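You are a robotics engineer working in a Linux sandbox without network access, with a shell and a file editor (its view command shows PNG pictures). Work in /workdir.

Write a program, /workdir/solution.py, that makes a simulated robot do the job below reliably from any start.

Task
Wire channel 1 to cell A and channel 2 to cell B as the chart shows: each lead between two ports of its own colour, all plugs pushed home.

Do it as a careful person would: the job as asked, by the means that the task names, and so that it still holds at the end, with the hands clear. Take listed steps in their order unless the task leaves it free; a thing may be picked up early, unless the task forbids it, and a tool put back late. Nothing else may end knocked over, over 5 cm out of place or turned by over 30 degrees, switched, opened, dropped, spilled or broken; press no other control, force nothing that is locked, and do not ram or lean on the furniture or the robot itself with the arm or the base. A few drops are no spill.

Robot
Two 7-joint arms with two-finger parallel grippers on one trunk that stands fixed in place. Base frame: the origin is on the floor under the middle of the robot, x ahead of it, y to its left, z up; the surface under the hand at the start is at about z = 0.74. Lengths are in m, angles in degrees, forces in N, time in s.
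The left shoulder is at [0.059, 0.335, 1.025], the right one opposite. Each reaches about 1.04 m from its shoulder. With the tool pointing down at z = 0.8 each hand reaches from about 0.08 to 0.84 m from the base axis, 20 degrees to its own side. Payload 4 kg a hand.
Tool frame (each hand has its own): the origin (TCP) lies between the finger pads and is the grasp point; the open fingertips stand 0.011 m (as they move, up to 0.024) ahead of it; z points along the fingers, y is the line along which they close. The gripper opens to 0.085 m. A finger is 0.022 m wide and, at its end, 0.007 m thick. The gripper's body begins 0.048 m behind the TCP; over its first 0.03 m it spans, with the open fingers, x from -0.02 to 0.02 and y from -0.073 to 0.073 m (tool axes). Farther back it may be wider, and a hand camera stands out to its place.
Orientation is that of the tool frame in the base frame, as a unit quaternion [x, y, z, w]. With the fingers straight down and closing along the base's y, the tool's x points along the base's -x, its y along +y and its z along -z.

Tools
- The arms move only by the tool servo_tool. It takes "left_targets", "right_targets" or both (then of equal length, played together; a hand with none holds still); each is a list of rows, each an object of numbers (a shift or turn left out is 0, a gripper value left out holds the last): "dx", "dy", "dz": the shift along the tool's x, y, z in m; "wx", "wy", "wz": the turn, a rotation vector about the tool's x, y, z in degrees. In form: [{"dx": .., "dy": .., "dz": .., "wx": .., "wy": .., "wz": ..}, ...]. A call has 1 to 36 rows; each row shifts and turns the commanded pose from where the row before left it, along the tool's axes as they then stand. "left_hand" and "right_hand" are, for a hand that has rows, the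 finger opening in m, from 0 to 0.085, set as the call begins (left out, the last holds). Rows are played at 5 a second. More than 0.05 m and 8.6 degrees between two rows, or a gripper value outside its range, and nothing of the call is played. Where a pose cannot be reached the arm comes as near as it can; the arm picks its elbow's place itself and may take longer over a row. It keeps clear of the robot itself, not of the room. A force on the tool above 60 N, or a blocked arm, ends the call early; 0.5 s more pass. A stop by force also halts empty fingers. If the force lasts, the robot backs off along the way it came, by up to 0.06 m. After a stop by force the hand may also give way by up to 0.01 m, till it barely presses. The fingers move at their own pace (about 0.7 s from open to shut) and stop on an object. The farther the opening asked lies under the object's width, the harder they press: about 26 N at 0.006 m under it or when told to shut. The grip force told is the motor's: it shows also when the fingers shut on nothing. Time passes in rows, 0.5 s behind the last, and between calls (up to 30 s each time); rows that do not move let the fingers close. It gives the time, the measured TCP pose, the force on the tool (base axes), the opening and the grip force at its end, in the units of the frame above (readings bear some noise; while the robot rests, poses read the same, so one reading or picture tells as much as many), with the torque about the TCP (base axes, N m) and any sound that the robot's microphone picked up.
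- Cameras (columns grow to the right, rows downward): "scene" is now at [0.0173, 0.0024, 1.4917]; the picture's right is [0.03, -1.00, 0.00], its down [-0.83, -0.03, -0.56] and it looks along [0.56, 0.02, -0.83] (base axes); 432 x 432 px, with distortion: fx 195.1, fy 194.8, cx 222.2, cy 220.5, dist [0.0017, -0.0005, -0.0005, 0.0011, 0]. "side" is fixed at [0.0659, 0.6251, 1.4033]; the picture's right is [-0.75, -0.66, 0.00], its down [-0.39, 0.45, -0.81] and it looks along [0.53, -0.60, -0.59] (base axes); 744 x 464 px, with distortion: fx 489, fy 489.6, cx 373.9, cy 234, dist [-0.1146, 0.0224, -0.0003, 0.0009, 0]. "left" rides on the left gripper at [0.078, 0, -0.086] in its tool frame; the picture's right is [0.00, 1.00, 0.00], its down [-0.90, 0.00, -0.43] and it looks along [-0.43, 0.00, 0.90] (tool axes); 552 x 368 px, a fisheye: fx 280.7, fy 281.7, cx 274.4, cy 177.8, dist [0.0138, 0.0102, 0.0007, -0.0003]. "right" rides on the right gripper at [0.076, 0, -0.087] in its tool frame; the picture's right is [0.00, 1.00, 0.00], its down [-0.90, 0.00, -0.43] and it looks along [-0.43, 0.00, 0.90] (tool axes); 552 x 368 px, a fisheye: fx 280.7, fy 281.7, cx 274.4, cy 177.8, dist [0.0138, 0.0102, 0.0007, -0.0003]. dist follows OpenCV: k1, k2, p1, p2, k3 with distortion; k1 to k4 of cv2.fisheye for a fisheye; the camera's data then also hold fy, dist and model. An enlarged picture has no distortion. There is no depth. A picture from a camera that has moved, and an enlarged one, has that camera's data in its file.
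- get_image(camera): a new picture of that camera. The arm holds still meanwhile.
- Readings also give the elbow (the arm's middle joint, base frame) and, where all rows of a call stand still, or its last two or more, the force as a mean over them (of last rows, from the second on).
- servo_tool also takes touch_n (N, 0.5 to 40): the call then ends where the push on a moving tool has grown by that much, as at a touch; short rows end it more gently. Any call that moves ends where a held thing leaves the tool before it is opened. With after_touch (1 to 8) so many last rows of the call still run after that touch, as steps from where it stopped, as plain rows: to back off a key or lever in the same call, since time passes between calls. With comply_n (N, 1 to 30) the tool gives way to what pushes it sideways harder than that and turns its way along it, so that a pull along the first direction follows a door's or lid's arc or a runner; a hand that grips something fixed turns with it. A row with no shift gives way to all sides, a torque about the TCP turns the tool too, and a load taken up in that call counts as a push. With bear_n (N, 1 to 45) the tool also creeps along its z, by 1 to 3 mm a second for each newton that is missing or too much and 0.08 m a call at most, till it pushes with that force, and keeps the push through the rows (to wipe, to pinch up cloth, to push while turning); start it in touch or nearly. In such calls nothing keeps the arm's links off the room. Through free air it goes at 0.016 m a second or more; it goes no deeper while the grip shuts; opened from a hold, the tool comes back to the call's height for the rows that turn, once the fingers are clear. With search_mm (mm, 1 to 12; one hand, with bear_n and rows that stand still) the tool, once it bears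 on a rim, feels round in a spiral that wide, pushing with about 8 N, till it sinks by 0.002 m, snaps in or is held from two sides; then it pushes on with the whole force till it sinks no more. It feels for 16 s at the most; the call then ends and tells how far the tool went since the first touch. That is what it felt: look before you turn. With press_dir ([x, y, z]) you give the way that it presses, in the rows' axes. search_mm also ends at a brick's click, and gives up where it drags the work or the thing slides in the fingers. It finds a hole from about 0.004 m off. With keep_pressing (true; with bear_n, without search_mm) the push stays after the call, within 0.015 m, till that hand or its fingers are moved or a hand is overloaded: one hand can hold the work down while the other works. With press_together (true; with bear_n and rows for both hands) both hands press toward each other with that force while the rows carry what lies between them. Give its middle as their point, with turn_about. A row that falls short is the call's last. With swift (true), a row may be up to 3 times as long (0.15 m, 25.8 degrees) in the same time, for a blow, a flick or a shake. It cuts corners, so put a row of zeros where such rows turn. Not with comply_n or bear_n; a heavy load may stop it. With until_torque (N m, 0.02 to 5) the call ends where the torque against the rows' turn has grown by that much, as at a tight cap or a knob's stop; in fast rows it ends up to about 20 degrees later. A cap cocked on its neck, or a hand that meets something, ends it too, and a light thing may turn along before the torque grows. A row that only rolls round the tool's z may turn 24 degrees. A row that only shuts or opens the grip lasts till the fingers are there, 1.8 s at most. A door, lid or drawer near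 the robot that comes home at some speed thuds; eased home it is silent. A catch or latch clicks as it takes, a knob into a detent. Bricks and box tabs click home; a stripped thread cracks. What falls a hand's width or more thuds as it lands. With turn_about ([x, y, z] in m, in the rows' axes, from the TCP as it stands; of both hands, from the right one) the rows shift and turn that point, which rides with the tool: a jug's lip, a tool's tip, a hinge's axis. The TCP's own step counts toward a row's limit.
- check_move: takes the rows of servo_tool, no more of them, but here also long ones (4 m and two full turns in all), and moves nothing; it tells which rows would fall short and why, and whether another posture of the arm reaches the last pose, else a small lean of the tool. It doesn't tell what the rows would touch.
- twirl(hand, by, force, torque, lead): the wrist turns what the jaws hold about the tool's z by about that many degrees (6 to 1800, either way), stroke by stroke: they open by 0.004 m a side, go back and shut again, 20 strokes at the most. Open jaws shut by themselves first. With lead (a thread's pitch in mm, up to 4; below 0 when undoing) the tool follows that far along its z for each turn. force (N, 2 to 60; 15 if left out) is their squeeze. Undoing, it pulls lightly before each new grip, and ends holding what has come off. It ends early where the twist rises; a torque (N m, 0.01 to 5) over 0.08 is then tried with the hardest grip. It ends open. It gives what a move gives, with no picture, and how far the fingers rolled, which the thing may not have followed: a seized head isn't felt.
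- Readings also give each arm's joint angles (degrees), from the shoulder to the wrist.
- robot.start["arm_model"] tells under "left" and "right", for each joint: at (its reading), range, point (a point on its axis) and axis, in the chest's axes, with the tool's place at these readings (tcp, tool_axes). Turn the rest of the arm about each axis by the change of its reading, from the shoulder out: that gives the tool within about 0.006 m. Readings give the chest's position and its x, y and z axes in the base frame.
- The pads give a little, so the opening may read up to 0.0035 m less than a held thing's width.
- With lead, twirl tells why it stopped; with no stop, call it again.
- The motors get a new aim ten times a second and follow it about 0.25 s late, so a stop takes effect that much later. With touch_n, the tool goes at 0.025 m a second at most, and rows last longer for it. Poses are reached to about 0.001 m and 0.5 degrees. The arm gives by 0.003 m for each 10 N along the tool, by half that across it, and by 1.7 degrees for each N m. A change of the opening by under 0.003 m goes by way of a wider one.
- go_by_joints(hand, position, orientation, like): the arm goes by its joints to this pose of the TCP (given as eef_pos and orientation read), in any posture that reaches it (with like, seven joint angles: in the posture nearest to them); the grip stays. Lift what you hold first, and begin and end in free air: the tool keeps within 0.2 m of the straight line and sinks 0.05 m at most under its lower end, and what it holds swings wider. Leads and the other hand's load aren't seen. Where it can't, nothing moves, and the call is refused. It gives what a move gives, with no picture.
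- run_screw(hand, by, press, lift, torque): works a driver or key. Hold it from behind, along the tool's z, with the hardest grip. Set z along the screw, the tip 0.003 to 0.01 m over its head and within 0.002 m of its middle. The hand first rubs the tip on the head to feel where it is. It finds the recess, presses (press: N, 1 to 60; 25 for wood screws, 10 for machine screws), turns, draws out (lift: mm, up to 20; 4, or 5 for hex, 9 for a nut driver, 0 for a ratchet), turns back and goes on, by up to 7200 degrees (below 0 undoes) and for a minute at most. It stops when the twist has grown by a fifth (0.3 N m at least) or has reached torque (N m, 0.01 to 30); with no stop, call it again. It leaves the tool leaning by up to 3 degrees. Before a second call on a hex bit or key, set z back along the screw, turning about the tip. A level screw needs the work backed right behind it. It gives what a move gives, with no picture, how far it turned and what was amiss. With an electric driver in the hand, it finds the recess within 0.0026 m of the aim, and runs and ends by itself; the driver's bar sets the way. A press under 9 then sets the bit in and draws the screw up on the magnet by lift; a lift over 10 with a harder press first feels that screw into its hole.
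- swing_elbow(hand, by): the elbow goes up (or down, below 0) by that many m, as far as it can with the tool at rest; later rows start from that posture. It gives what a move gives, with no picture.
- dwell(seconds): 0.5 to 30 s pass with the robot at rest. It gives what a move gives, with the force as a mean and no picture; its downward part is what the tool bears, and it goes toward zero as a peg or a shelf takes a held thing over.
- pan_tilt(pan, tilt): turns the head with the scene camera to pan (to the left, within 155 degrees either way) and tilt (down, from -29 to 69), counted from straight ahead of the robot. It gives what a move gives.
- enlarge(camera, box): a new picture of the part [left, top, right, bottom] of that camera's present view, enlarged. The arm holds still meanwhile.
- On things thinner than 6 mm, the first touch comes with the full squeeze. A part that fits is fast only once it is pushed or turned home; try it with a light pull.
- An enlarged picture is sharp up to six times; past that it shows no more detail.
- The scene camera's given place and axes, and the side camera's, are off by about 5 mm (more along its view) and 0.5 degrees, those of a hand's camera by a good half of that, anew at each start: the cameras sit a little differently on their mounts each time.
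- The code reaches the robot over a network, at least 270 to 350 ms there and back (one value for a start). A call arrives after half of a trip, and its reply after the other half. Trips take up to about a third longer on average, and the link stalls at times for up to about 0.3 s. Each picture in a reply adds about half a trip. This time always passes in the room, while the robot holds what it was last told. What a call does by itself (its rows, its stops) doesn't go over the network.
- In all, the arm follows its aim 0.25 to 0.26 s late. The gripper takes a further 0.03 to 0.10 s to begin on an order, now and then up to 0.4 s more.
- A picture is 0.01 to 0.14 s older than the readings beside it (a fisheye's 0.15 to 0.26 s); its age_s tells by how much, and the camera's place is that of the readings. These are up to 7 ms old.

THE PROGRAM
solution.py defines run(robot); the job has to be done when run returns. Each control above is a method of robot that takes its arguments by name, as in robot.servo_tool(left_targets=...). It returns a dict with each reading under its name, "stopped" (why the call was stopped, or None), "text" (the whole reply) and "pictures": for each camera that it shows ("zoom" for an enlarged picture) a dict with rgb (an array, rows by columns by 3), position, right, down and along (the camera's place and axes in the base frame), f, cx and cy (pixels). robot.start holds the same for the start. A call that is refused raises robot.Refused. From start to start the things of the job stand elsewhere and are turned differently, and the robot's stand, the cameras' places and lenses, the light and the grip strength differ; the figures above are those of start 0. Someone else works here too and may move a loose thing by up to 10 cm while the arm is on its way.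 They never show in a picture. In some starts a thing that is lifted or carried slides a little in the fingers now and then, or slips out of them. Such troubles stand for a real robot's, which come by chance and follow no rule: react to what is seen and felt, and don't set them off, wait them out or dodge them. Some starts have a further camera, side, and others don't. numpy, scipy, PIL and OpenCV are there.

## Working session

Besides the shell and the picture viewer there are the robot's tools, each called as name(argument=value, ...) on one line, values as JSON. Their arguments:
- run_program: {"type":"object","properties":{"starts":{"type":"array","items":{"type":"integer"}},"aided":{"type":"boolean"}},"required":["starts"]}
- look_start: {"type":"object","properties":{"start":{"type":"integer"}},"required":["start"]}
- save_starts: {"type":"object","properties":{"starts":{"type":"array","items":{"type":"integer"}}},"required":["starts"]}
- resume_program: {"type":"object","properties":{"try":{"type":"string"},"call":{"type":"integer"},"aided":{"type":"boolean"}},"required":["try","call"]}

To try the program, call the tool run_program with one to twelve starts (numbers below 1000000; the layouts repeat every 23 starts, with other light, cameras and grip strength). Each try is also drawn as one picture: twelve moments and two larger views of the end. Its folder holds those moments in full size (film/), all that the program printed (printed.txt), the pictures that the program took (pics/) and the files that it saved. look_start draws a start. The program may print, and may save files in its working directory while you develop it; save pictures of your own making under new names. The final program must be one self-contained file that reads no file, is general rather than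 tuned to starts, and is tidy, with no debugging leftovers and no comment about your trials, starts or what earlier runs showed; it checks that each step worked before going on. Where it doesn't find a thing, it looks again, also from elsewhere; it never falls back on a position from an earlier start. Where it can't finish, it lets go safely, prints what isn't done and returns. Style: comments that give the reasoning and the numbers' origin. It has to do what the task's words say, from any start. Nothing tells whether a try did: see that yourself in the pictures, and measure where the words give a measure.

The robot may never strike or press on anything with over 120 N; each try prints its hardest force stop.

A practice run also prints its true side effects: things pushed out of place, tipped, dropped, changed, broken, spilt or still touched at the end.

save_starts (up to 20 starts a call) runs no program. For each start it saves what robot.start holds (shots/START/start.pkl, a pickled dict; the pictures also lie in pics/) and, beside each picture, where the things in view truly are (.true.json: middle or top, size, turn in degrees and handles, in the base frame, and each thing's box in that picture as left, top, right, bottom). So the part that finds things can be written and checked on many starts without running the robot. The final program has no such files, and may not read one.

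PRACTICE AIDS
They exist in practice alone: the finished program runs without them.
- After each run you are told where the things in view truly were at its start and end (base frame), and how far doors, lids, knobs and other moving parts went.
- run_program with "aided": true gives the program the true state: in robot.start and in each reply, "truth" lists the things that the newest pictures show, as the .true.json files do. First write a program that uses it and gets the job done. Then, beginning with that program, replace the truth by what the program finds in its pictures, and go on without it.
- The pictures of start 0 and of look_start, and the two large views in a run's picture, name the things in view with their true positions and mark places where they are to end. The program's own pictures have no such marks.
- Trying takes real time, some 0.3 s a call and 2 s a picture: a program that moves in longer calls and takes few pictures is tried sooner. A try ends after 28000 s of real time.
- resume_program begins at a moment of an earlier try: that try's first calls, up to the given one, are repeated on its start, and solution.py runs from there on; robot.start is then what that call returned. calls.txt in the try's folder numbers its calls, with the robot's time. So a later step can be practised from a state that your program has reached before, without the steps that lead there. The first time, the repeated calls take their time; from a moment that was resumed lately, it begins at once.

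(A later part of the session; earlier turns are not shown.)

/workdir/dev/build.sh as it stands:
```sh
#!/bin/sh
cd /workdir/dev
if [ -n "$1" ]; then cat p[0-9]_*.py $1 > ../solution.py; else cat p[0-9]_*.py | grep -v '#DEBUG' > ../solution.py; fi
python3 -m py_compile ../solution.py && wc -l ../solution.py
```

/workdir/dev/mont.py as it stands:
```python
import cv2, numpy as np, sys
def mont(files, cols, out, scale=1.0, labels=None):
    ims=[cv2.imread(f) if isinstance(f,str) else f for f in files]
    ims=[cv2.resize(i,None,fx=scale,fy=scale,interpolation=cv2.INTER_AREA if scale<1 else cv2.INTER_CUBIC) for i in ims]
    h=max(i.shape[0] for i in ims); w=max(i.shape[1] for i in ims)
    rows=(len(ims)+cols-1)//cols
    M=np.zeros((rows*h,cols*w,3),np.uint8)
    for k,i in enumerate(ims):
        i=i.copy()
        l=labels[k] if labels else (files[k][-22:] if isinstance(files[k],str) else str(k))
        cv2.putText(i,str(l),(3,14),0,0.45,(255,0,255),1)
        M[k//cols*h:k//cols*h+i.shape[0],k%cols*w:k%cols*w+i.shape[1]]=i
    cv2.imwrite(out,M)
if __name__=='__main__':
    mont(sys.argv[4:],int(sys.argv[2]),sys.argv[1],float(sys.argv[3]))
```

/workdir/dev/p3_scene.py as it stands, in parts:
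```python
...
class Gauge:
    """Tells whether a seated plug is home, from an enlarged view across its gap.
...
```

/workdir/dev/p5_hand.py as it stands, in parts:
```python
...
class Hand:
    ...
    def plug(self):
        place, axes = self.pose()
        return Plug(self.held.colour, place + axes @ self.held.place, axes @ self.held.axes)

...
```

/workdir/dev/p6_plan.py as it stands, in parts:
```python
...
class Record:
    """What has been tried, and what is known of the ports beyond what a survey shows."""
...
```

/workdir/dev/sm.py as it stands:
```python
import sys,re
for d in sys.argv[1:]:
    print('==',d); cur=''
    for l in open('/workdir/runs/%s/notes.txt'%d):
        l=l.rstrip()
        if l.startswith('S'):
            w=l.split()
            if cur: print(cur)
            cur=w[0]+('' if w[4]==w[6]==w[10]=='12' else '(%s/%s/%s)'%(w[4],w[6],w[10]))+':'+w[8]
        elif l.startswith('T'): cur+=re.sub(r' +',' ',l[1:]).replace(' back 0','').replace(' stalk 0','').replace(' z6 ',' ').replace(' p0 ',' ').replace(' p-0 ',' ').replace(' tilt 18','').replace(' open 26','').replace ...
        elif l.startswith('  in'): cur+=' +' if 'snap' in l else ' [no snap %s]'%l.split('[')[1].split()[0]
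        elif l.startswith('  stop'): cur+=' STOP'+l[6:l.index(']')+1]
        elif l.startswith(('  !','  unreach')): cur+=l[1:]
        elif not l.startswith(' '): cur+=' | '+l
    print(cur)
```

run_program(starts=[18419,13817,13800,13810,13812,13816,13820,13804,13808,13813,13801,13802])

```text
start 18419: the program ran to its end; ended at 990 s after 477 calls; force stops 0; side effects: none; picture: runs/020_start18419/film.png
truly, at the start (base frame, m): red patch lead middle [0.438, 0.082, 0.743]; red banana plug middle [0.559, 0.058, 0.746], turned -107.0 degrees; red banana plug middle [0.516, 0.017, 0.746], turned -109.0 degrees; green patch lead middle [0.458, 0.343, 0.743]; green banana plug middle [0.563, 0.384, 0.746], turned -80.0 degrees; green banana plug middle [0.57, 0.343, 0.746], turned -80.0 degrees; yellow patch lead middle [0.525, -0.031, 0.743]; yellow banana plug middle [0.636, -0.013, 0.746], turned -92.0 degrees; yellow banana plug middle [0.635, -0.055, 0.746], turned -92.0 degrees; red patch lead middle [0.452, 0.179, 0.744]; red banana plug middle [0.542, 0.251, 0.746], turned -60.0 degrees; red banana plug middle [0.556, 0.212, 0.746], turned -62.0 degrees; green patch lead middle [0.483, -0.217, 0.743]; green banana plug middle [0.575, -0.151, 0.746], turned -65.0 degrees; green banana plug middle [0.592, -0.189, 0.746], turned -65.0 degrees; yellow patch lead middle [0.441, 0.117, 0.744]
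truly, at the end (base frame, m): red patch lead middle [0.603, -0.03, 0.791]; red banana plug middle [0.658, 0.062, 0.785], turned 88.0 degrees; red banana plug middle [0.658, -0.179, 0.785], turned -91.0 degrees; green patch lead middle [0.552, 0.227, 0.768]; green banana plug middle [0.658, 0.285, 0.785], turned -90.0 degrees; green banana plug middle [0.658, 0.17, 0.785], turned -90.0 degrees; yellow patch lead middle [0.553, -0.079, 0.764]; yellow banana plug middle [0.658, -0.022, 0.785], turned -90.0 degrees; yellow banana plug middle [0.658, -0.137, 0.785], turned -90.0 degrees; red patch lead middle [0.553, 0.269, 0.764]; red banana plug middle [0.658, 0.327, 0.785], turned -90.0 degrees; red banana plug middle [0.658, 0.212, 0.785], turned -90.0 degrees; green patch lead middle [0.553, -0.037, 0.765]; green banana plug middle [0.658, 0.02, 0.785], turned -90.0 degrees; green banana plug middle [0.658, -0.095, 0.785], turned -90.0 degrees; yellow patch lead middle [0.613, 0.213, 0.783]
All twelve plugs are home. 15 tasks 1 setbacks

start 13817: the program ran to its end; ended at 1084 s after 505 calls; force stops 0; side effects: none; picture: runs/020_start13817/film.png
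truly, at the start (base frame, m): red patch lead middle [0.526, -0.12, 0.743]; red banana plug middle [0.636, -0.141, 0.746], turned -112.0 degrees; red banana plug middle [0.62, -0.18, 0.746], turned -112.0 degrees; green patch lead middle [0.52, 0.112, 0.743]; green banana plug middle [0.631, 0.142, 0.746], turned -81.0 degrees; green banana plug middle [0.629, 0.103, 0.746], turned -82.0 degrees; yellow patch lead middle [0.48, -0.25, 0.743]; yellow banana plug middle [0.589, -0.223, 0.746], turned -87.0 degrees; yellow banana plug middle [0.592, -0.265, 0.746], turned -87.0 degrees; red patch lead middle [0.508, 0.056, 0.743]; red banana plug middle [0.614, 0.045, 0.746], turned -111.0 degrees; red banana plug middle [0.613, 0.005, 0.746], turned -106.0 degrees; green patch lead middle [0.511, -0.41, 0.743]; green banana plug middle [0.606, -0.349, 0.746], turned -68.0 degrees; green banana plug middle [0.621, -0.389, 0.746], turned -68.0 degrees; yellow patch lead middle [0.479, -0.038, 0.743]
truly, at the end (base frame, m): red patch lead middle [0.571, -0.257, 0.77]; red banana plug middle [0.658, -0.138, 0.785], turned -90.0 degrees; red banana plug middle [0.659, -0.379, 0.785], turned -90.0 degrees; green patch lead middle [0.557, 0.045, 0.761]; green banana plug middle [0.658, 0.085, 0.785], turned -90.0 degrees; green banana plug middle [0.658, -0.029, 0.785], turned -91.0 degrees; yellow patch lead middle [0.554, -0.28, 0.76]; yellow banana plug middle [0.658, -0.222, 0.785], turned -90.0 degrees; yellow banana plug middle [0.658, -0.337, 0.785], turned -90.0 degrees; red patch lead middle [0.553, 0.062, 0.765]; red banana plug middle [0.658, 0.127, 0.785], turned -90.0 degrees; red banana plug middle [0.658, 0.012, 0.785], turned -90.0 degrees; green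 patch lead middle [0.555, -0.23, 0.764]; green banana plug middle [0.658, -0.18, 0.785], turned -90.0 degrees; green banana plug middle [0.658, -0.295, 0.785], turned -90.0 degrees; yellow patch lead middle [0.57, 0.049, 0.774]
All twelve plugs are home. 17 tasks 3 setbacks

start 13800: the program ran to its end; ended at 980 s after 498 calls; force stops 0; side effects: none; picture: runs/020_start13800/film.png
truly, at the start (base frame, m): red patch lead middle [0.456, -0.055, 0.745]; red banana plug middle [0.536, 0.013, 0.746], turned -64.0 degrees; red banana plug middle [0.56, -0.005, 0.746], turned -57.0 degrees; green patch lead middle [0.45, 0.352, 0.743]; green banana plug middle [0.562, 0.341, 0.746], turned -107.0 degrees; green banana plug middle [0.55, 0.301, 0.746], turned -107.0 degrees; yellow patch lead middle [0.459, -0.068, 0.743]; yellow banana plug middle [0.581, -0.081, 0.746], turned -100.0 degrees; yellow banana plug middle [0.547, -0.116, 0.746], turned -99.0 degrees; red patch lead middle [0.395, 0.221, 0.743]; red banana plug middle [0.509, 0.228, 0.746], turned -97.0 degrees; red banana plug middle [0.501, 0.187, 0.746], turned -95.0 degrees; green patch lead middle [0.385, -0.178, 0.743]; green banana plug middle [0.498, -0.174, 0.746], turned -98.0 degrees; green banana plug middle [0.492, -0.215, 0.746], turned -99.0 degrees; yellow patch lead middle [0.465, 0.161, 0.743]
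truly, at the end (base frame, m): red patch lead middle [0.529, -0.111, 0.77]; red banana plug middle [0.608, 0.012, 0.785], turned -90.0 degrees; red banana plug middle [0.609, -0.229, 0.785], turned -90.0 degrees; green patch lead middle [0.503, 0.179, 0.764]; green banana plug middle [0.608, 0.235, 0.785], turned -90.0 degrees; green banana plug middle [0.608, 0.12, 0.785], turned -90.0 degrees; yellow patch lead middle [0.506, -0.117, 0.763]; yellow banana plug middle [0.608, -0.072, 0.785], turned -90.0 degrees; yellow banana plug middle [0.608, -0.187, 0.785], turned -90.0 degrees; red patch lead middle [0.508, 0.209, 0.759]; red banana plug middle [0.608, 0.277, 0.785], turned -90.0 degrees; red banana plug middle [0.608, 0.162, 0.785], turned -90.0 degrees; green patch lead middle [0.507, -0.106, 0.763]; green banana plug middle [0.608, -0.03, 0.785], turned -90.0 degrees; green banana plug middle [0.608, -0.145, 0.785], turned -90.0 degrees; yellow patch lead middle [0.521, 0.198, 0.77]
All twelve plugs are home. 17 tasks 3 setbacks

start 13810: the program ran to its end; ended at 822 s after 401 calls; force stops 0; side effects: none; picture: runs/020_start13810/film.png
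truly, at the start (base frame, m): red patch lead middle [0.484, 0.029, 0.743]; red banana plug middle [0.582, 0.084, 0.746], turned -71.0 degrees; red banana plug middle [0.596, 0.044, 0.746], turned -71.0 degrees; green patch lead middle [0.515, 0.379, 0.743]; green banana plug middle [0.626, 0.4, 0.746], turned -90.0 degrees; green banana plug middle [0.626, 0.358, 0.746], turned -90.0 degrees; yellow patch lead middle [0.482, -0.062, 0.743]; yellow banana plug middle [0.59, -0.033, 0.746], turned -86.0 degrees; yellow banana plug middle [0.593, -0.075, 0.746], turned -86.0 degrees; red patch lead middle [0.458, 0.238, 0.744]; red banana plug middle [0.565, 0.273, 0.746], turned -82.0 degrees; red banana plug middle [0.57, 0.23, 0.746], turned -84.0 degrees; green patch lead middle [0.431, -0.148, 0.743]; green banana plug middle [0.539, -0.115, 0.746], turned -84.0 degrees; green banana plug middle [0.543, -0.157, 0.746], turned -84.0 degrees; yellow patch lead middle [0.519, 0.202, 0.743]
truly, at the end (base frame, m): red patch lead middle [0.57, -0.059, 0.773]; red banana plug middle [0.658, 0.062, 0.785], turned -90.0 degrees; red banana plug middle [0.658, -0.179, 0.785], turned -90.0 degrees; green patch lead middle [0.553, 0.229, 0.765]; green banana plug middle [0.658, 0.285, 0.785], turned -90.0 degrees; green banana plug middle [0.658, 0.17, 0.785], turned -90.0 degrees; yellow patch lead middle [0.554, -0.07, 0.764]; yellow banana plug middle [0.658, -0.022, 0.785], turned -90.0 degrees; yellow banana plug middle [0.658, -0.137, 0.785], turned -90.0 degrees; red patch lead middle [0.553, 0.272, 0.762]; red banana plug middle [0.658, 0.327, 0.785], turned -90.0 degrees; red banana plug middle [0.658, 0.212, 0.785], turned -90.0 degrees; green patch lead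 middle [0.556, -0.055, 0.765]; green banana plug middle [0.658, 0.02, 0.785], turned -90.0 degrees; green banana plug middle [0.658, -0.095, 0.785], turned -90.0 degrees; yellow patch lead middle [0.571, 0.248, 0.772]
All twelve plugs are home. 13 tasks 0 setbacks

start 13812: the program ran to its end; ended at 919 s after 444 calls; force stops 0; side effects: none; picture: runs/020_start13812/film.png
truly, at the start (base frame, m): red patch lead middle [0.49, -0.082, 0.744]; red banana plug middle [0.589, -0.027, 0.746], turned -70.0 degrees; red banana plug middle [0.6, -0.065, 0.746], turned -72.0 degrees; green patch lead middle [0.462, 0.261, 0.743]; green banana plug middle [0.575, 0.263, 0.746], turned -100.0 degrees; green banana plug middle [0.568, 0.222, 0.746], turned -100.0 degrees; yellow patch lead middle [0.52, -0.136, 0.744]; yellow banana plug middle [0.629, -0.126, 0.746], turned -95.0 degrees; yellow banana plug middle [0.632, -0.161, 0.746], turned -96.0 degrees; red patch lead middle [0.447, 0.148, 0.743]; red banana plug middle [0.56, 0.146, 0.746], turned -101.0 degrees; red banana plug middle [0.551, 0.105, 0.746], turned -101.0 degrees; green patch lead middle [0.479, -0.221, 0.743]; green banana plug middle [0.588, -0.248, 0.746], turned -115.0 degrees; green banana plug middle [0.571, -0.286, 0.746], turned -115.0 degrees; yellow patch lead middle [0.531, 0.087, 0.742]
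truly, at the end (base frame, m): red patch lead middle [0.573, -0.156, 0.767]; red banana plug middle [0.658, -0.038, 0.785], turned -90.0 degrees; red banana plug middle [0.658, -0.279, 0.785], turned -90.0 degrees; green patch lead middle [0.555, 0.137, 0.766]; green banana plug middle [0.658, 0.185, 0.785], turned -90.0 degrees; green banana plug middle [0.658, 0.07, 0.785], turned -90.0 degrees; yellow patch lead middle [0.554, -0.176, 0.762]; yellow banana plug middle [0.658, -0.122, 0.785], turned -90.0 degrees; yellow banana plug middle [0.658, -0.237, 0.785], turned -90.0 degrees; red patch lead middle [0.555, 0.156, 0.764]; red banana plug middle [0.658, 0.227, 0.785], turned -90.0 degrees; red banana plug middle [0.658, 0.112, 0.785], turned -90.0 degrees; green patch lead middle [0.553, -0.137, 0.766]; green banana plug middle [0.659, -0.08, 0.785], turned -90.0 degrees; green banana plug middle [0.658, -0.195, 0.785], turned -90.0 degrees; yellow patch lead middle [0.576, 0.143, 0.77]
All twelve plugs are home. 14 tasks 0 setbacks

start 13816: the program ran to its end; ended at 1006 s after 497 calls; force stops 0; side effects: none; picture: runs/020_start13816/film.png
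truly, at the start (base frame, m): red patch lead middle [0.504, -0.131, 0.743]; red banana plug middle [0.6, -0.071, 0.746], turned -69.0 degrees; red banana plug middle [0.615, -0.11, 0.746], turned -69.0 degrees; green patch lead middle [0.544, 0.185, 0.743]; green banana plug middle [0.653, 0.215, 0.746], turned -85.0 degrees; green banana plug middle [0.656, 0.173, 0.746], turned -85.0 degrees; yellow patch lead middle [0.546, -0.21, 0.743]; yellow banana plug middle [0.657, -0.189, 0.746], turned -90.0 degrees; yellow banana plug middle [0.657, -0.231, 0.746], turned -90.0 degrees; red patch lead middle [0.573, 0.058, 0.744]; red banana plug middle [0.661, 0.125, 0.746], turned -68.0 degrees; red banana plug middle [0.684, 0.089, 0.746], turned -66.0 degrees; green patch lead middle [0.504, -0.362, 0.743]; green banana plug middle [0.592, -0.292, 0.746], turned -62.0 degrees; green banana plug middle [0.612, -0.329, 0.746], turned -62.0 degrees; yellow patch lead middle [0.577, 0.024, 0.743]
truly, at the end (base frame, m): red patch lead middle [0.621, -0.209, 0.77]; red banana plug middle [0.708, -0.088, 0.785], turned -90.0 degrees; red banana plug middle [0.708, -0.329, 0.785], turned -90.0 degrees; green patch lead middle [0.605, 0.087, 0.767]; green banana plug middle [0.708, 0.135, 0.785], turned -90.0 degrees; green banana plug middle [0.708, 0.02, 0.785], turned -90.0 degrees; yellow patch lead middle [0.606, -0.217, 0.764]; yellow banana plug middle [0.708, -0.172, 0.785], turned -90.0 degrees; yellow banana plug middle [0.708, -0.287, 0.785], turned -90.0 degrees; red patch lead middle [0.605, 0.11, 0.761]; red banana plug middle [0.708, 0.177, 0.785], turned -90.0 degrees; red banana plug middle [0.708, 0.062, 0.785], turned -90.0 degrees; green patch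 lead middle [0.604, -0.2, 0.768]; green banana plug middle [0.708, -0.13, 0.785], turned -90.0 degrees; green banana plug middle [0.708, -0.245, 0.785], turned -90.0 degrees; yellow patch lead middle [0.624, 0.091, 0.769]
All twelve plugs are home. 16 tasks 3 setbacks

start 13820: the program ran to its end; ended at 1395 s after 672 calls; force stops 0; side effects: none; picture: runs/020_start13820/film.png
truly, at the start (base frame, m): red patch lead middle [0.391, -0.03, 0.744]; red banana plug middle [0.502, -0.043, 0.75], turned -111.0 degrees; red banana plug middle [0.493, -0.074, 0.746], turned -101.0 degrees; green patch lead middle [0.481, 0.287, 0.743]; green banana plug middle [0.591, 0.263, 0.746], turned -113.0 degrees; green banana plug middle [0.575, 0.225, 0.746], turned -113.0 degrees; yellow patch lead middle [0.472, -0.06, 0.743]; yellow banana plug middle [0.583, -0.055, 0.746], turned -93.0 degrees; yellow banana plug middle [0.58, -0.096, 0.746], turned -99.0 degrees; red patch lead middle [0.402, 0.161, 0.743]; red banana plug middle [0.513, 0.141, 0.746], turned -111.0 degrees; red banana plug middle [0.497, 0.101, 0.746], turned -111.0 degrees; green patch lead middle [0.435, -0.212, 0.743]; green banana plug middle [0.547, -0.226, 0.746], turned -108.0 degrees; green banana plug middle [0.533, -0.266, 0.746], turned -108.0 degrees; yellow patch lead middle [0.477, 0.014, 0.744]
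truly, at the end (base frame, m): red patch lead middle [0.523, -0.161, 0.764]; red banana plug middle [0.608, -0.038, 0.785], turned -89.0 degrees; red banana plug middle [0.608, -0.279, 0.785], turned -90.0 degrees; green patch lead middle [0.503, 0.128, 0.765]; green banana plug middle [0.608, 0.185, 0.785], turned -90.0 degrees; green banana plug middle [0.608, 0.07, 0.785], turned -90.0 degrees; yellow patch lead middle [0.504, -0.167, 0.766]; yellow banana plug middle [0.608, -0.122, 0.785], turned -90.0 degrees; yellow banana plug middle [0.608, -0.237, 0.785], turned -90.0 degrees; red patch lead middle [0.508, 0.162, 0.76]; red banana plug middle [0.608, 0.227, 0.785], turned -90.0 degrees; red banana plug middle [0.608, 0.112, 0.785], turned -90.0 degrees; green patch lead middle [0.505, -0.147, 0.763]; green banana plug middle [0.608, -0.08, 0.785], turned -90.0 degrees; green banana plug middle [0.608, -0.195, 0.785], turned -90.0 degrees; yellow patch lead middle [0.522, 0.139, 0.773]
All twelve plugs are home. 26 tasks 4 setbacks

start 13804: the program ran to its end; ended at 1067 s after 507 calls; force stops 0; side effects: none; picture: runs/020_start13804/film.png
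truly, at the start (base frame, m): red patch lead middle [0.471, -0.009, 0.743]; red banana plug middle [0.582, 0.003, 0.746], turned -94.0 degrees; red banana plug middle [0.581, -0.035, 0.746], turned -97.0 degrees; green patch lead middle [0.463, 0.316, 0.743]; green banana plug middle [0.575, 0.306, 0.746], turned -106.0 degrees; green banana plug middle [0.564, 0.265, 0.746], turned -106.0 degrees; yellow patch lead middle [0.494, -0.069, 0.743]; yellow banana plug middle [0.609, -0.07, 0.746], turned -95.0 degrees; yellow banana plug middle [0.597, -0.088, 0.746], turned -88.0 degrees; red patch lead middle [0.456, 0.121, 0.743]; red banana plug middle [0.533, 0.203, 0.746], turned -54.0 degrees; red banana plug middle [0.558, 0.169, 0.746], turned -54.0 degrees; green patch lead middle [0.527, -0.142, 0.743]; green banana plug middle [0.633, -0.17, 0.746], turned -115.0 degrees; green banana plug middle [0.62, -0.21, 0.746], turned -117.0 degrees; yellow patch lead middle [0.481, 0.059, 0.743]
truly, at the end (base frame, m): red patch lead middle [0.57, -0.108, 0.773]; red banana plug middle [0.658, 0.012, 0.785], turned -90.0 degrees; red banana plug middle [0.658, -0.229, 0.785], turned -90.0 degrees; green patch lead middle [0.555, 0.188, 0.771]; green banana plug middle [0.658, 0.235, 0.785], turned -90.0 degrees; green banana plug middle [0.658, 0.12, 0.785], turned -90.0 degrees; yellow patch lead middle [0.554, -0.119, 0.765]; yellow banana plug middle [0.658, -0.072, 0.785], turned -90.0 degrees; yellow banana plug middle [0.658, -0.187, 0.785], turned -90.0 degrees; red patch lead middle [0.555, 0.21, 0.761]; red banana plug middle [0.658, 0.277, 0.785], turned -91.0 degrees; red banana plug middle [0.658, 0.162, 0.785], turned -90.0 degrees; green patch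 lead middle [0.555, -0.101, 0.765]; green banana plug middle [0.658, -0.03, 0.785], turned -90.0 degrees; green banana plug middle [0.658, -0.145, 0.785], turned -90.0 degrees; yellow patch lead middle [0.572, 0.194, 0.77]
All twelve plugs are home. 16 tasks 2 setbacks

start 13808: the program ran to its end; ended at 923 s after 454 calls; force stops 0; side effects: none; picture: runs/020_start13808/film.png
truly, at the start (base frame, m): red patch lead middle [0.495, -0.061, 0.743]; red banana plug middle [0.603, -0.029, 0.746], turned -85.0 degrees; red banana plug middle [0.607, -0.071, 0.746], turned -85.0 degrees; green patch lead middle [0.432, 0.151, 0.742]; green banana plug middle [0.54, 0.179, 0.746], turned -87.0 degrees; green banana plug middle [0.544, 0.137, 0.746], turned -86.0 degrees; yellow patch lead middle [0.545, -0.15, 0.743]; yellow banana plug middle [0.655, -0.123, 0.746], turned -87.0 degrees; yellow banana plug middle [0.657, -0.165, 0.746], turned -87.0 degrees; red patch lead middle [0.562, 0.188, 0.743]; red banana plug middle [0.67, 0.219, 0.746], turned -85.0 degrees; red banana plug middle [0.674, 0.178, 0.746], turned -85.0 degrees; green patch lead middle [0.557, -0.311, 0.743]; green banana plug middle [0.648, -0.243, 0.746], turned -64.0 degrees; green banana plug middle [0.666, -0.281, 0.746], turned -64.0 degrees; yellow patch lead middle [0.564, 0.117, 0.743]
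truly, at the end (base frame, m): red patch lead middle [0.623, -0.152, 0.772]; red banana plug middle [0.708, -0.038, 0.785], turned -90.0 degrees; red banana plug middle [0.708, -0.279, 0.785], turned -91.0 degrees; green patch lead middle [0.604, 0.135, 0.763]; green banana plug middle [0.708, 0.185, 0.785], turned -90.0 degrees; green banana plug middle [0.708, 0.07, 0.785], turned -90.0 degrees; yellow patch lead middle [0.603, -0.176, 0.763]; yellow banana plug middle [0.708, -0.122, 0.785], turned -90.0 degrees; yellow banana plug middle [0.708, -0.237, 0.785], turned -90.0 degrees; red patch lead middle [0.603, 0.165, 0.764]; red banana plug middle [0.708, 0.227, 0.785], turned -90.0 degrees; red banana plug middle [0.708, 0.112, 0.785], turned -90.0 degrees; green patch lead middle [0.602, -0.136, 0.768]; green banana plug middle [0.709, -0.08, 0.785], turned -90.0 degrees; green banana plug middle [0.708, -0.195, 0.785], turned -90.0 degrees; yellow patch lead middle [0.622, 0.146, 0.772]
All twelve plugs are home. 15 tasks 3 setbacks

start 13813: the program ran to its end; ended at 1080 s after 502 calls; force stops 0; side effects: none; picture: runs/020_start13813/film.png
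truly, at the start (base frame, m): red patch lead middle [0.487, 0.06, 0.745]; red banana plug middle [0.592, 0.107, 0.746], turned -80.0 degrees; red banana plug middle [0.601, 0.036, 0.746], turned -89.0 degrees; green patch lead middle [0.521, 0.394, 0.743]; green banana plug middle [0.633, 0.38, 0.746], turned -108.0 degrees; green banana plug middle [0.62, 0.34, 0.746], turned -108.0 degrees; yellow patch lead middle [0.523, 0.039, 0.743]; yellow banana plug middle [0.624, -0.009, 0.746], turned -128.0 degrees; yellow banana plug middle [0.6, -0.043, 0.746], turned -123.0 degrees; red patch lead middle [0.397, 0.174, 0.742]; red banana plug middle [0.51, 0.184, 0.746], turned -96.0 degrees; red banana plug middle [0.505, 0.143, 0.746], turned -96.0 degrees; green patch lead middle [0.441, -0.146, 0.743]; green banana plug middle [0.55, -0.117, 0.746], turned -86.0 degrees; green banana plug middle [0.553, -0.159, 0.746], turned -86.0 degrees; yellow patch lead middle [0.521, 0.249, 0.743]
truly, at the end (base frame, m): red patch lead middle [0.569, -0.056, 0.772]; red banana plug middle [0.658, 0.062, 0.785], turned -90.0 degrees; red banana plug middle [0.658, -0.179, 0.785], turned -90.0 degrees; green patch lead middle [0.553, 0.225, 0.764]; green banana plug middle [0.658, 0.285, 0.785], turned -90.0 degrees; green banana plug middle [0.658, 0.17, 0.785], turned -90.0 degrees; yellow patch lead middle [0.562, -0.051, 0.768]; yellow banana plug middle [0.658, -0.022, 0.785], turned -90.0 degrees; yellow banana plug middle [0.658, -0.137, 0.785], turned -90.0 degrees; red patch lead middle [0.564, 0.236, 0.764]; red banana plug middle [0.658, 0.327, 0.785], turned -89.0 degrees; red banana plug middle [0.658, 0.212, 0.785], turned -90.0 degrees; green patch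 lead middle [0.552, -0.041, 0.771]; green banana plug middle [0.658, 0.02, 0.785], turned -90.0 degrees; green banana plug middle [0.658, -0.095, 0.785], turned -90.0 degrees; yellow patch lead middle [0.576, 0.24, 0.77]
All twelve plugs are home. 17 tasks 1 setbacks

start 13801: the program ran to its end; ended at 954 s after 452 calls; force stops 0; side effects: none; picture: runs/020_start13801/film.png
truly, at the start (base frame, m): red patch lead middle [0.507, 0.007, 0.743]; red banana plug middle [0.614, -0.027, 0.746], turned -119.0 degrees; red banana plug middle [0.594, -0.064, 0.746], turned -119.0 degrees; green patch lead middle [0.528, 0.298, 0.743]; green banana plug middle [0.639, 0.315, 0.746], turned -92.0 degrees; green banana plug middle [0.637, 0.273, 0.746], turned -92.0 degrees; yellow patch lead middle [0.456, -0.157, 0.743]; yellow banana plug middle [0.56, -0.113, 0.746], turned -78.0 degrees; yellow banana plug middle [0.569, -0.154, 0.746], turned -78.0 degrees; red patch lead middle [0.499, 0.186, 0.743]; red banana plug middle [0.611, 0.19, 0.746], turned -94.0 degrees; red banana plug middle [0.605, 0.151, 0.746], turned -101.0 degrees; green patch lead middle [0.515, -0.277, 0.743]; green banana plug middle [0.627, -0.272, 0.746], turned -98.0 degrees; green banana plug middle [0.621, -0.314, 0.746], turned -98.0 degrees; yellow patch lead middle [0.527, 0.118, 0.743]
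truly, at the end (base frame, m): red patch lead middle [0.572, -0.153, 0.77]; red banana plug middle [0.658, -0.038, 0.785], turned -90.0 degrees; red banana plug middle [0.658, -0.278, 0.785], turned -91.0 degrees; green patch lead middle [0.552, 0.128, 0.768]; green banana plug middle [0.658, 0.185, 0.785], turned -90.0 degrees; green banana plug middle [0.658, 0.07, 0.785], turned -90.0 degrees; yellow patch lead middle [0.556, -0.168, 0.761]; yellow banana plug middle [0.658, -0.122, 0.785], turned -90.0 degrees; yellow banana plug middle [0.658, -0.237, 0.785], turned -90.0 degrees; red patch lead middle [0.553, 0.166, 0.763]; red banana plug middle [0.658, 0.227, 0.785], turned -90.0 degrees; red banana plug middle [0.658, 0.112, 0.785], turned -90.0 degrees; green patch lead middle [0.554, -0.148, 0.765]; green banana plug middle [0.658, -0.08, 0.785], turned -90.0 degrees; green banana plug middle [0.658, -0.195, 0.785], turned -90.0 degrees; yellow patch lead middle [0.571, 0.145, 0.771]
All twelve plugs are home. 15 tasks 0 setbacks

start 13802: the program ran to its end; ended at 829 s after 401 calls; force stops 0; side effects: none; picture: runs/020_start13802/film.png
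truly, at the start (base frame, m): red patch lead middle [0.507, -0.082, 0.743]; red banana plug middle [0.613, -0.036, 0.746], turned -75.0 degrees; red banana plug middle [0.615, -0.072, 0.746], turned -75.0 degrees; green patch lead middle [0.518, 0.185, 0.744]; green banana plug middle [0.596, 0.257, 0.746], turned -66.0 degrees; green banana plug middle [0.631, 0.224, 0.746], turned -60.0 degrees; yellow patch lead middle [0.537, -0.137, 0.744]; yellow banana plug middle [0.647, -0.132, 0.746], turned -97.0 degrees; yellow banana plug middle [0.645, -0.173, 0.746], turned -97.0 degrees; red patch lead middle [0.514, 0.146, 0.743]; red banana plug middle [0.629, 0.158, 0.746], turned -89.0 degrees; red banana plug middle [0.621, 0.134, 0.746], turned -88.0 degrees; green patch lead middle [0.547, -0.27, 0.743]; green banana plug middle [0.659, -0.274, 0.746], turned -103.0 degrees; green banana plug middle [0.649, -0.315, 0.746], turned -103.0 degrees; yellow patch lead middle [0.537, -0.004, 0.743]
truly, at the end (base frame, m): red patch lead middle [0.622, -0.154, 0.767]; red banana plug middle [0.708, -0.038, 0.785], turned -90.0 degrees; red banana plug middle [0.708, -0.278, 0.785], turned -91.0 degrees; green patch lead middle [0.6, 0.128, 0.781]; green banana plug middle [0.708, 0.185, 0.785], turned -90.0 degrees; green banana plug middle [0.708, 0.07, 0.785], turned -90.0 degrees; yellow patch lead middle [0.604, -0.176, 0.762]; yellow banana plug middle [0.709, -0.122, 0.785], turned -90.0 degrees; yellow banana plug middle [0.708, -0.237, 0.785], turned -90.0 degrees; red patch lead middle [0.614, 0.151, 0.775]; red banana plug middle [0.708, 0.227, 0.785], turned -90.0 degrees; red banana plug middle [0.708, 0.112, 0.785], turned -90.0 degrees; green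 patch lead middle [0.602, -0.137, 0.766]; green banana plug middle [0.708, -0.08, 0.785], turned -90.0 degrees; green banana plug middle [0.708, -0.195, 0.785], turned -90.0 degrees; yellow patch lead middle [0.618, 0.146, 0.78]
All twelve plugs are home. 12 tasks 0 setbacks
```

```bash
cd /workdir/dev && export OMP_NUM_THREADS=1 OPENBLAS_NUM_THREADS=1 && cat > t32.py <<'E'
import glob,numpy as np,collections,sys
G=collections.defaultdict(list)
for f in sorted(glob.glob('../runs/%s_*/notes.txt'%sys.argv[1])):
    for l in open(f):
        if l.startswith('  zero') and 'False' in l: print(f[12:22],l.strip())
        if l.startswith('  close'):
            w=l.split(); c=w[1]; lean,g,m=map(float,w[-3:])
            G[c].append((g,m))
            if g>=0.3 or m>0.2 or g<-1: print(f[12:22],l.strip())
for c,v in G.items():
    v=np.array(v); print(c,len(v),'gap median %.2f sd %.2f min %.1f max %.1f'%(np.median(v[:,0]),v[:,0].std(),v[:,0].min(),v[:,0].max()),'misfit',np.percentile(v[:,1],[50,90,100]))
E
python3 t32.py 020; python3 sm.py 020_start18419 020_start13820; grep -h '!' ../runs/020_*/notes.txt | sort | uniq -c; cat > t33.py <<'E'
import sys,glob,cv2
from mont import mont
d=sys.argv[1]
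fs=sorted(glob.glob(d+'/pics/*_zoom.png'),key=lambda f:int(f.split('/')[-1].split('_')[0]))[-12:]
mont([cv2.imread(f) for f in fs],4,'m.png',0.6)
E
python3 t33.py ../runs/020_start18419
```

```text
start13800 close yellow port of cell A 22 0.32 0.02
start13800 close yellow port of cell A 22 0.5 0.02
start13812 zero red port of channel 1 [0. 0. 0.] False
red 93 gap median -0.32 sd 0.20 min -0.9 max 0.2 misfit [0.03 0.05 0.07]
green 90 gap median -0.40 sd 0.19 min -0.8 max 0.0 misfit [0.04 0.05 0.08]
yellow 93 gap median -0.30 sd 0.19 min -0.7 max 0.5 misfit [0.02 0.03 0.09]
== 020_start18419
S0:0 yellow cell B right 39 -150 yaw -1 c1/0 +
S1:1 yellow ch2 right 38 -112 yaw 25 c0/0 +
S2:2 red shift right 114 -36 yaw -18 to 135 -26 yaw -0 c-8/0
S3:2 green shift left 104 247 yaw 10 to 165 247 yaw -0 c-11/0
S4:2 red ch1 left 116 116 yaw 27 c1/0 +
S5:3 red cell A left 54 204 yaw 22 c0/0 +
S6:4 green ch2 right 98 -248 yaw 24 c1/0 back 15 [no snap 17.5] +
S7:5 green cell B right 74 -276 yaw -39 c0/0 +
S8:6 yellow cell A left 71 54 yaw -42 c4/0 +
S9:7 yellow ch1 left 76 7 yaw -65 c0/0 +
S10:8 red cell B right 175 -28 yaw -89 c6/0 +
S11:9 unreachable -104 1 red ch2 right 95 -27 z9 yaw -104 p13 c1/1 tilt 5 entry [-7. -1.] STOP [-0.2  1.2  0.1] ! the plug slipped out on the way.
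S12:9 red ch2 right 73 -15 z11 yaw -70 p17 c0/0 tilt 1 entry [-2. 1.] +
S13:10 green ch1 left 162 245 yaw -4 c2/0 +
S14:11 green cell A left 128 279 yaw 59 c0/0 +
S15:12 | gaps [0.4, 0.7, -0.0, 0.2, 0.1, 1.2, 0.0, -0.1, 0.8, 0.0, 1.3, 0.2] | All twelve plugs are home.
== 020_start13820
S0:0 red ch1 left 126 107 yaw -20 c1/0 +
S1:1 red cell A left 39 165 yaw 9 c0/0 +
S2:2 yellow shift right 41 -50 yaw -3 to 135 10 yaw -25 c-17/0
S3:2 yellow shift left 40 63 yaw 14 to 135 53 yaw 0 c-10/0
S4:2 yellow shift left 111 74 yaw 18 to 150 54 yaw 0 c-6/0
S5:2 yellow shift left 126 79 yaw 22 to 165 49 yaw 0 c-6/1 entry [-8. 0.]
S6:2 yellow shift left 145 79 yaw 25 to 180 59 yaw 0 c-7/1 entry [-8. 0.]
S7:2 red shift right 132 -69 yaw -8 to 150 -49 yaw 0 c-0/3 entry [0. 0.]
S8:2 yellow shift left 167 90 yaw 35 to 195 60 yaw 0 c-8/0
S9:2 yellow shift left 181 86 yaw 30 to 210 96 yaw 0 c1/1 entry [-8. 0.]
S10:2 green ch1 left 49 231 yaw -21 c5/3 entry [-3. 28.] +
S11:3 green cell A left 38 255 yaw 32 c12/12 tilt 28 open 17 entry [-13. 0.] ! the fingers met something on the way down.
S12:3 green shift left 39 253 z8 yaw 39 to 75 233 yaw 0 c15/5 tilt 8 open 18 entry [-35. 12.] stalk 10
S13:3 green cell A left 55 256 yaw 36 c3/3 tilt 28 +
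S14:4 green ch2 right 77 -220 yaw -18 c1/0 +
S15:5 green cell B right 86 -255 yaw -53 c0/0 +
S16:6 red ch2 right 130 -22 yaw -10 c11/3 tilt 28 +
S17:7 red cell B right 58 -83 z4 yaw -1 p9 c11/11 tilt 19 entry [-10. -30.] +
S18:8 yellow cell B right 32 -107 yaw -6 c5/2 tilt 28 entry [-13. -0.] +
S19:9 yellow ch2 right 63 20 yaw 55 c2/2 open 17 +
S20:10 yellow shift left 24 30 z12 yaw 52 to 75 30 yaw 0 c20/9 tilt 8 open 18 entry [-80. 28.] stalk 55 ! the fingers did not close on the cable.
S21:10 yellow shift left 28 29 yaw 60 to 105 19 yaw 0 c22/10 tilt 0 open 18 entry [-95. 20.] stalk 70 ! the fingers did not close on the cable.
S22:10 yellow cell A left 168 51 yaw 81 c22/0 +
S23(12/11/12):11
S24:11 yellow shift right 49 -72 z50 yaw -85 to 75 -32 yaw 0 c17/7 tilt 8 open 18 entry [-90. -0.] stalk 65 STOP [0.6 4.5 0. ]
S25:11 yellow ch1 left 82 -39 z25 yaw -36 p-25 c0/0 tilt 43 entry [-2. 1.] back 18 ! the fingers did not close on the plug alone.
S26:11 yellow ch1 left 79 -42 z24 yaw -39 p-23 c3/3 tilt 51 entry [1. 1.] back 22 +
S27:12 | gaps [0.9, 0.7, 0.3, 0.2, 0.7, 1.4, 0.8, 0.4, 0.9, -0.0, 1.6, 0.1] | All twelve plugs are home.
      3   ! another cable runs between the fingers.
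      1   ! held like this the plug cannot be pushed home.
      3   ! the fingers did not close on the cable.
      4   ! the fingers did not close on the plug alone.
      5   ! the fingers met something on the way down.
      1   ! the fingers met something on the way in.
      1   ! the pin did not find its hole.
      1   ! the plug fell out of its port.
      1   ! the plug slipped out on the way.
```

View /workdir/dev/m.png

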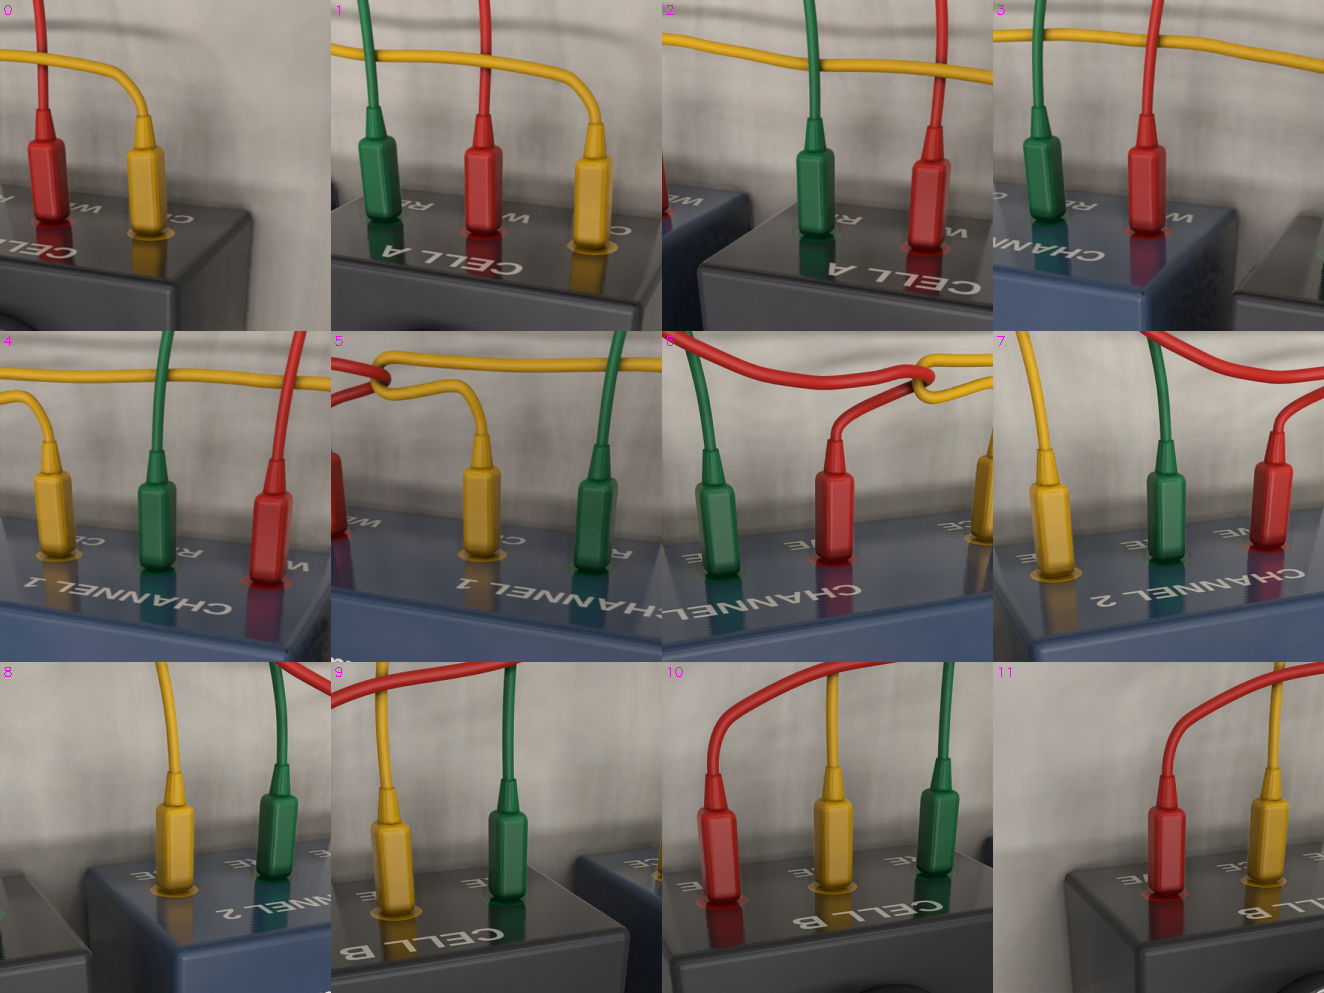

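```bash
cd /workdir/dev && cat > exp3.py <<'E'


_is_home, _begin = Gauge.is_home, Record.begin
_state = {"pulled": set(), "looks": Counter()}


def _faked(self, port):
    real = _is_home(self, port)
    _state["looks"][port] += 1
    if port in _state["pulled"]:
        return real
    if port.name == "green port of channel 2" or (port.name == "red port of cell A" and _state["looks"][port] > 1):
        return False
    return real


def _begun(self, task):
    if task.grasp.plug.port and not task.port:
        _state["pulled"].add(task.grasp.plug.port)
    _begin(self, task)


Gauge.is_home, Record.begin = _faked, _begun
E
cat rec.py exp3.py > tail.tmp && ./build.sh tail.tmp
```

```text
1805 ../solution.py
```

run_program(starts=[5,6,9,42], aided=true)

```text
start 5: the program ran to its end; ended at 1330 s after 705 calls; force stops 0; side effects: none; picture: runs/021_start5/film.png
truly, at the start (base frame, m): red patch lead middle [0.417, -0.079, 0.743]; red banana plug middle [0.525, -0.047, 0.746], turned -84.0 degrees; red banana plug middle [0.529, -0.089, 0.746], turned -84.0 degrees; green patch lead middle [0.414, 0.244, 0.743]; green banana plug middle [0.52, 0.282, 0.746], turned -81.0 degrees; green banana plug middle [0.526, 0.24, 0.746], turned -81.0 degrees; yellow patch lead middle [0.468, -0.136, 0.743]; yellow banana plug middle [0.579, -0.12, 0.746], turned -92.0 degrees; yellow banana plug middle [0.578, -0.162, 0.746], turned -92.0 degrees; red patch lead middle [0.431, 0.107, 0.743]; red banana plug middle [0.535, 0.149, 0.746], turned -79.0 degrees; red banana plug middle [0.543, 0.108, 0.746], turned -79.0 degrees; green patch lead middle [0.355, -0.222, 0.742]; green banana plug middle [0.463, -0.19, 0.746], turned -84.0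 degrees; green banana plug middle [0.467, -0.232, 0.746], turned -84.0 degrees; yellow patch lead middle [0.455, 0.036, 0.743]
truly, at the end (base frame, m): red patch lead middle [0.522, -0.156, 0.769]; red banana plug middle [0.608, -0.038, 0.785], turned -90.0 degrees; red banana plug middle [0.609, -0.279, 0.785], turned -90.0 degrees; green patch lead middle [0.503, 0.13, 0.763]; green banana plug middle [0.608, 0.185, 0.785], turned -90.0 degrees; green banana plug middle [0.608, 0.07, 0.785], turned -90.0 degrees; yellow patch lead middle [0.507, -0.164, 0.764]; yellow banana plug middle [0.608, -0.122, 0.785], turned -90.0 degrees; yellow banana plug middle [0.609, -0.237, 0.785], turned -90.0 degrees; red patch lead middle [0.508, 0.175, 0.772]; red banana plug middle [0.608, 0.227, 0.785], turned -90.0 degrees; red banana plug middle [0.608, 0.112, 0.785], turned -90.0 degrees; green patch lead middle [0.503, -0.145, 0.768]; green banana plug middle [0.609, -0.08, 0.785], turned -90.0 degrees; green banana plug middle [0.608, -0.195, 0.785], turned -90.0 degrees; yellow patch lead middle [0.524, 0.151, 0.762]
All twelve plugs are home. 24 tasks 1 setbacks

start 6: the program ran to its end; ended at 1600 s after 832 calls; force stops 0; side effects: none; picture: runs/021_start6/film.png
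truly, at the start (base frame, m): red patch lead middle [0.535, 0.02, 0.743]; red banana plug middle [0.647, 0.024, 0.746], turned -99.0 degrees; red banana plug middle [0.641, -0.018, 0.746], turned -99.0 degrees; green patch lead middle [0.519, 0.237, 0.743]; green banana plug middle [0.621, 0.284, 0.746], turned -76.0 degrees; green banana plug middle [0.631, 0.243, 0.746], turned -76.0 degrees; yellow patch lead middle [0.503, -0.088, 0.743]; yellow banana plug middle [0.613, -0.065, 0.746], turned -89.0 degrees; yellow banana plug middle [0.614, -0.107, 0.746], turned -89.0 degrees; red patch lead middle [0.444, 0.106, 0.742]; red banana plug middle [0.555, 0.129, 0.746], turned -88.0 degrees; red banana plug middle [0.555, 0.087, 0.746], turned -89.0 degrees; green patch lead middle [0.502, -0.226, 0.743]; green banana plug middle [0.607, -0.184, 0.746], turned -79.0 degrees; green banana plug middle [0.615, -0.225, 0.746], turned -79.0 degrees; yellow patch lead middle [0.565, 0.131, 0.743]
truly, at the end (base frame, m): red patch lead middle [0.62, -0.109, 0.773]; red banana plug middle [0.708, 0.012, 0.785], turned -90.0 degrees; red banana plug middle [0.709, -0.229, 0.785], turned -90.0 degrees; green patch lead middle [0.617, 0.212, 0.77]; green banana plug middle [0.708, 0.235, 0.785], turned -90.0 degrees; green banana plug middle [0.708, 0.12, 0.785], turned -90.0 degrees; yellow patch lead middle [0.605, -0.119, 0.763]; yellow banana plug middle [0.708, -0.072, 0.785], turned -90.0 degrees; yellow banana plug middle [0.708, -0.187, 0.785], turned -90.0 degrees; red patch lead middle [0.604, 0.216, 0.77]; red banana plug middle [0.708, 0.277, 0.785], turned -90.0 degrees; red banana plug middle [0.708, 0.162, 0.785], turned -90.0 degrees; green patch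 lead middle [0.607, -0.103, 0.765]; green banana plug middle [0.708, -0.03, 0.785], turned -90.0 degrees; green banana plug middle [0.708, -0.145, 0.785], turned -90.0 degrees; yellow patch lead middle [0.621, 0.209, 0.774]
All twelve plugs are home. 27 tasks 1 setbacks

start 9: the program ran to its end; ended at 1450 s after 719 calls; force stops 0; side effects: none; picture: runs/021_start9/film.png
truly, at the start (base frame, m): red patch lead middle [0.516, -0.007, 0.743]; red banana plug middle [0.621, 0.036, 0.746], turned -79.0 degrees; red banana plug middle [0.629, -0.005, 0.746], turned -79.0 degrees; green patch lead middle [0.509, 0.283, 0.743]; green banana plug middle [0.617, 0.317, 0.746], turned -83.0 degrees; green banana plug middle [0.622, 0.275, 0.746], turned -83.0 degrees; yellow patch lead middle [0.526, -0.141, 0.743]; yellow banana plug middle [0.615, -0.075, 0.746], turned -63.0 degrees; yellow banana plug middle [0.635, -0.112, 0.746], turned -65.0 degrees; red patch lead middle [0.427, 0.185, 0.743]; red banana plug middle [0.539, 0.202, 0.746], turned -92.0 degrees; red banana plug middle [0.537, 0.16, 0.746], turned -92.0 degrees; green patch lead middle [0.486, -0.165, 0.745]; green banana plug middle [0.599, -0.157, 0.746], turned -96.0 degrees; green banana plug middle [0.59, -0.215, 0.746], turned -106.0 degrees; yellow patch lead middle [0.515, 0.098, 0.743]
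truly, at the end (base frame, m): red patch lead middle [0.572, -0.103, 0.77]; red banana plug middle [0.658, 0.012, 0.785], turned -90.0 degrees; red banana plug middle [0.658, -0.229, 0.785], turned -90.0 degrees; green patch lead middle [0.555, 0.188, 0.762]; green banana plug middle [0.658, 0.235, 0.785], turned -90.0 degrees; green banana plug middle [0.658, 0.12, 0.785], turned -90.0 degrees; yellow patch lead middle [0.557, -0.113, 0.764]; yellow banana plug middle [0.658, -0.072, 0.785], turned -90.0 degrees; yellow banana plug middle [0.658, -0.187, 0.785], turned -90.0 degrees; red patch lead middle [0.561, 0.205, 0.763]; red banana plug middle [0.658, 0.277, 0.785], turned -90.0 degrees; red banana plug middle [0.658, 0.162, 0.785], turned -90.0 degrees; green patch lead middle [0.553, -0.096, 0.765]; green banana plug middle [0.658, -0.03, 0.785], turned -90.0 degrees; green banana plug middle [0.658, -0.145, 0.785], turned -90.0 degrees; yellow patch lead middle [0.574, 0.203, 0.765]
All twelve plugs are home. 22 tasks 1 setbacks

start 42: the program ran to its end; ended at 1649 s after 856 calls; force stops 0; side effects: none; picture: runs/021_start42/film.png
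truly, at the start (base frame, m): red patch lead middle [0.438, 0.082, 0.743]; red banana plug middle [0.559, 0.058, 0.746], turned -107.0 degrees; red banana plug middle [0.516, 0.017, 0.746], turned -109.0 degrees; green patch lead middle [0.458, 0.343, 0.743]; green banana plug middle [0.563, 0.384, 0.746], turned -80.0 degrees; green banana plug middle [0.57, 0.343, 0.746], turned -80.0 degrees; yellow patch lead middle [0.525, -0.031, 0.743]; yellow banana plug middle [0.636, -0.013, 0.746], turned -92.0 degrees; yellow banana plug middle [0.635, -0.055, 0.746], turned -92.0 degrees; red patch lead middle [0.452, 0.179, 0.744]; red banana plug middle [0.542, 0.251, 0.746], turned -60.0 degrees; red banana plug middle [0.556, 0.212, 0.746], turned -62.0 degrees; green patch lead middle [0.483, -0.217, 0.743]; green banana plug middle [0.575, -0.151, 0.746], turned -65.0 degrees; green banana plug middle [0.592, -0.189, 0.746], turned -65.0 degrees; yellow patch lead middle [0.441, 0.117, 0.744]
truly, at the end (base frame, m): red patch lead middle [0.591, -0.029, 0.774]; red banana plug middle [0.658, 0.062, 0.785], turned -91.0 degrees; red banana plug middle [0.658, -0.179, 0.785], turned -91.0 degrees; green patch lead middle [0.59, 0.171, 0.78]; green banana plug middle [0.658, 0.285, 0.785], turned -89.0 degrees; green banana plug middle [0.658, 0.169, 0.785], turned -88.0 degrees; yellow patch lead middle [0.553, -0.077, 0.763]; yellow banana plug middle [0.658, -0.022, 0.785], turned -90.0 degrees; yellow banana plug middle [0.658, -0.137, 0.785], turned -90.0 degrees; red patch lead middle [0.554, 0.265, 0.762]; red banana plug middle [0.658, 0.327, 0.785], turned -90.0 degrees; red banana plug middle [0.658, 0.212, 0.785], turned -90.0 degrees; green patch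 lead middle [0.553, -0.037, 0.765]; green banana plug middle [0.658, 0.02, 0.785], turned -90.0 degrees; green banana plug middle [0.658, -0.095, 0.785], turned -90.0 degrees; yellow patch lead middle [0.573, 0.249, 0.762]
All twelve plugs are home. 30 tasks 7 setbacks
```

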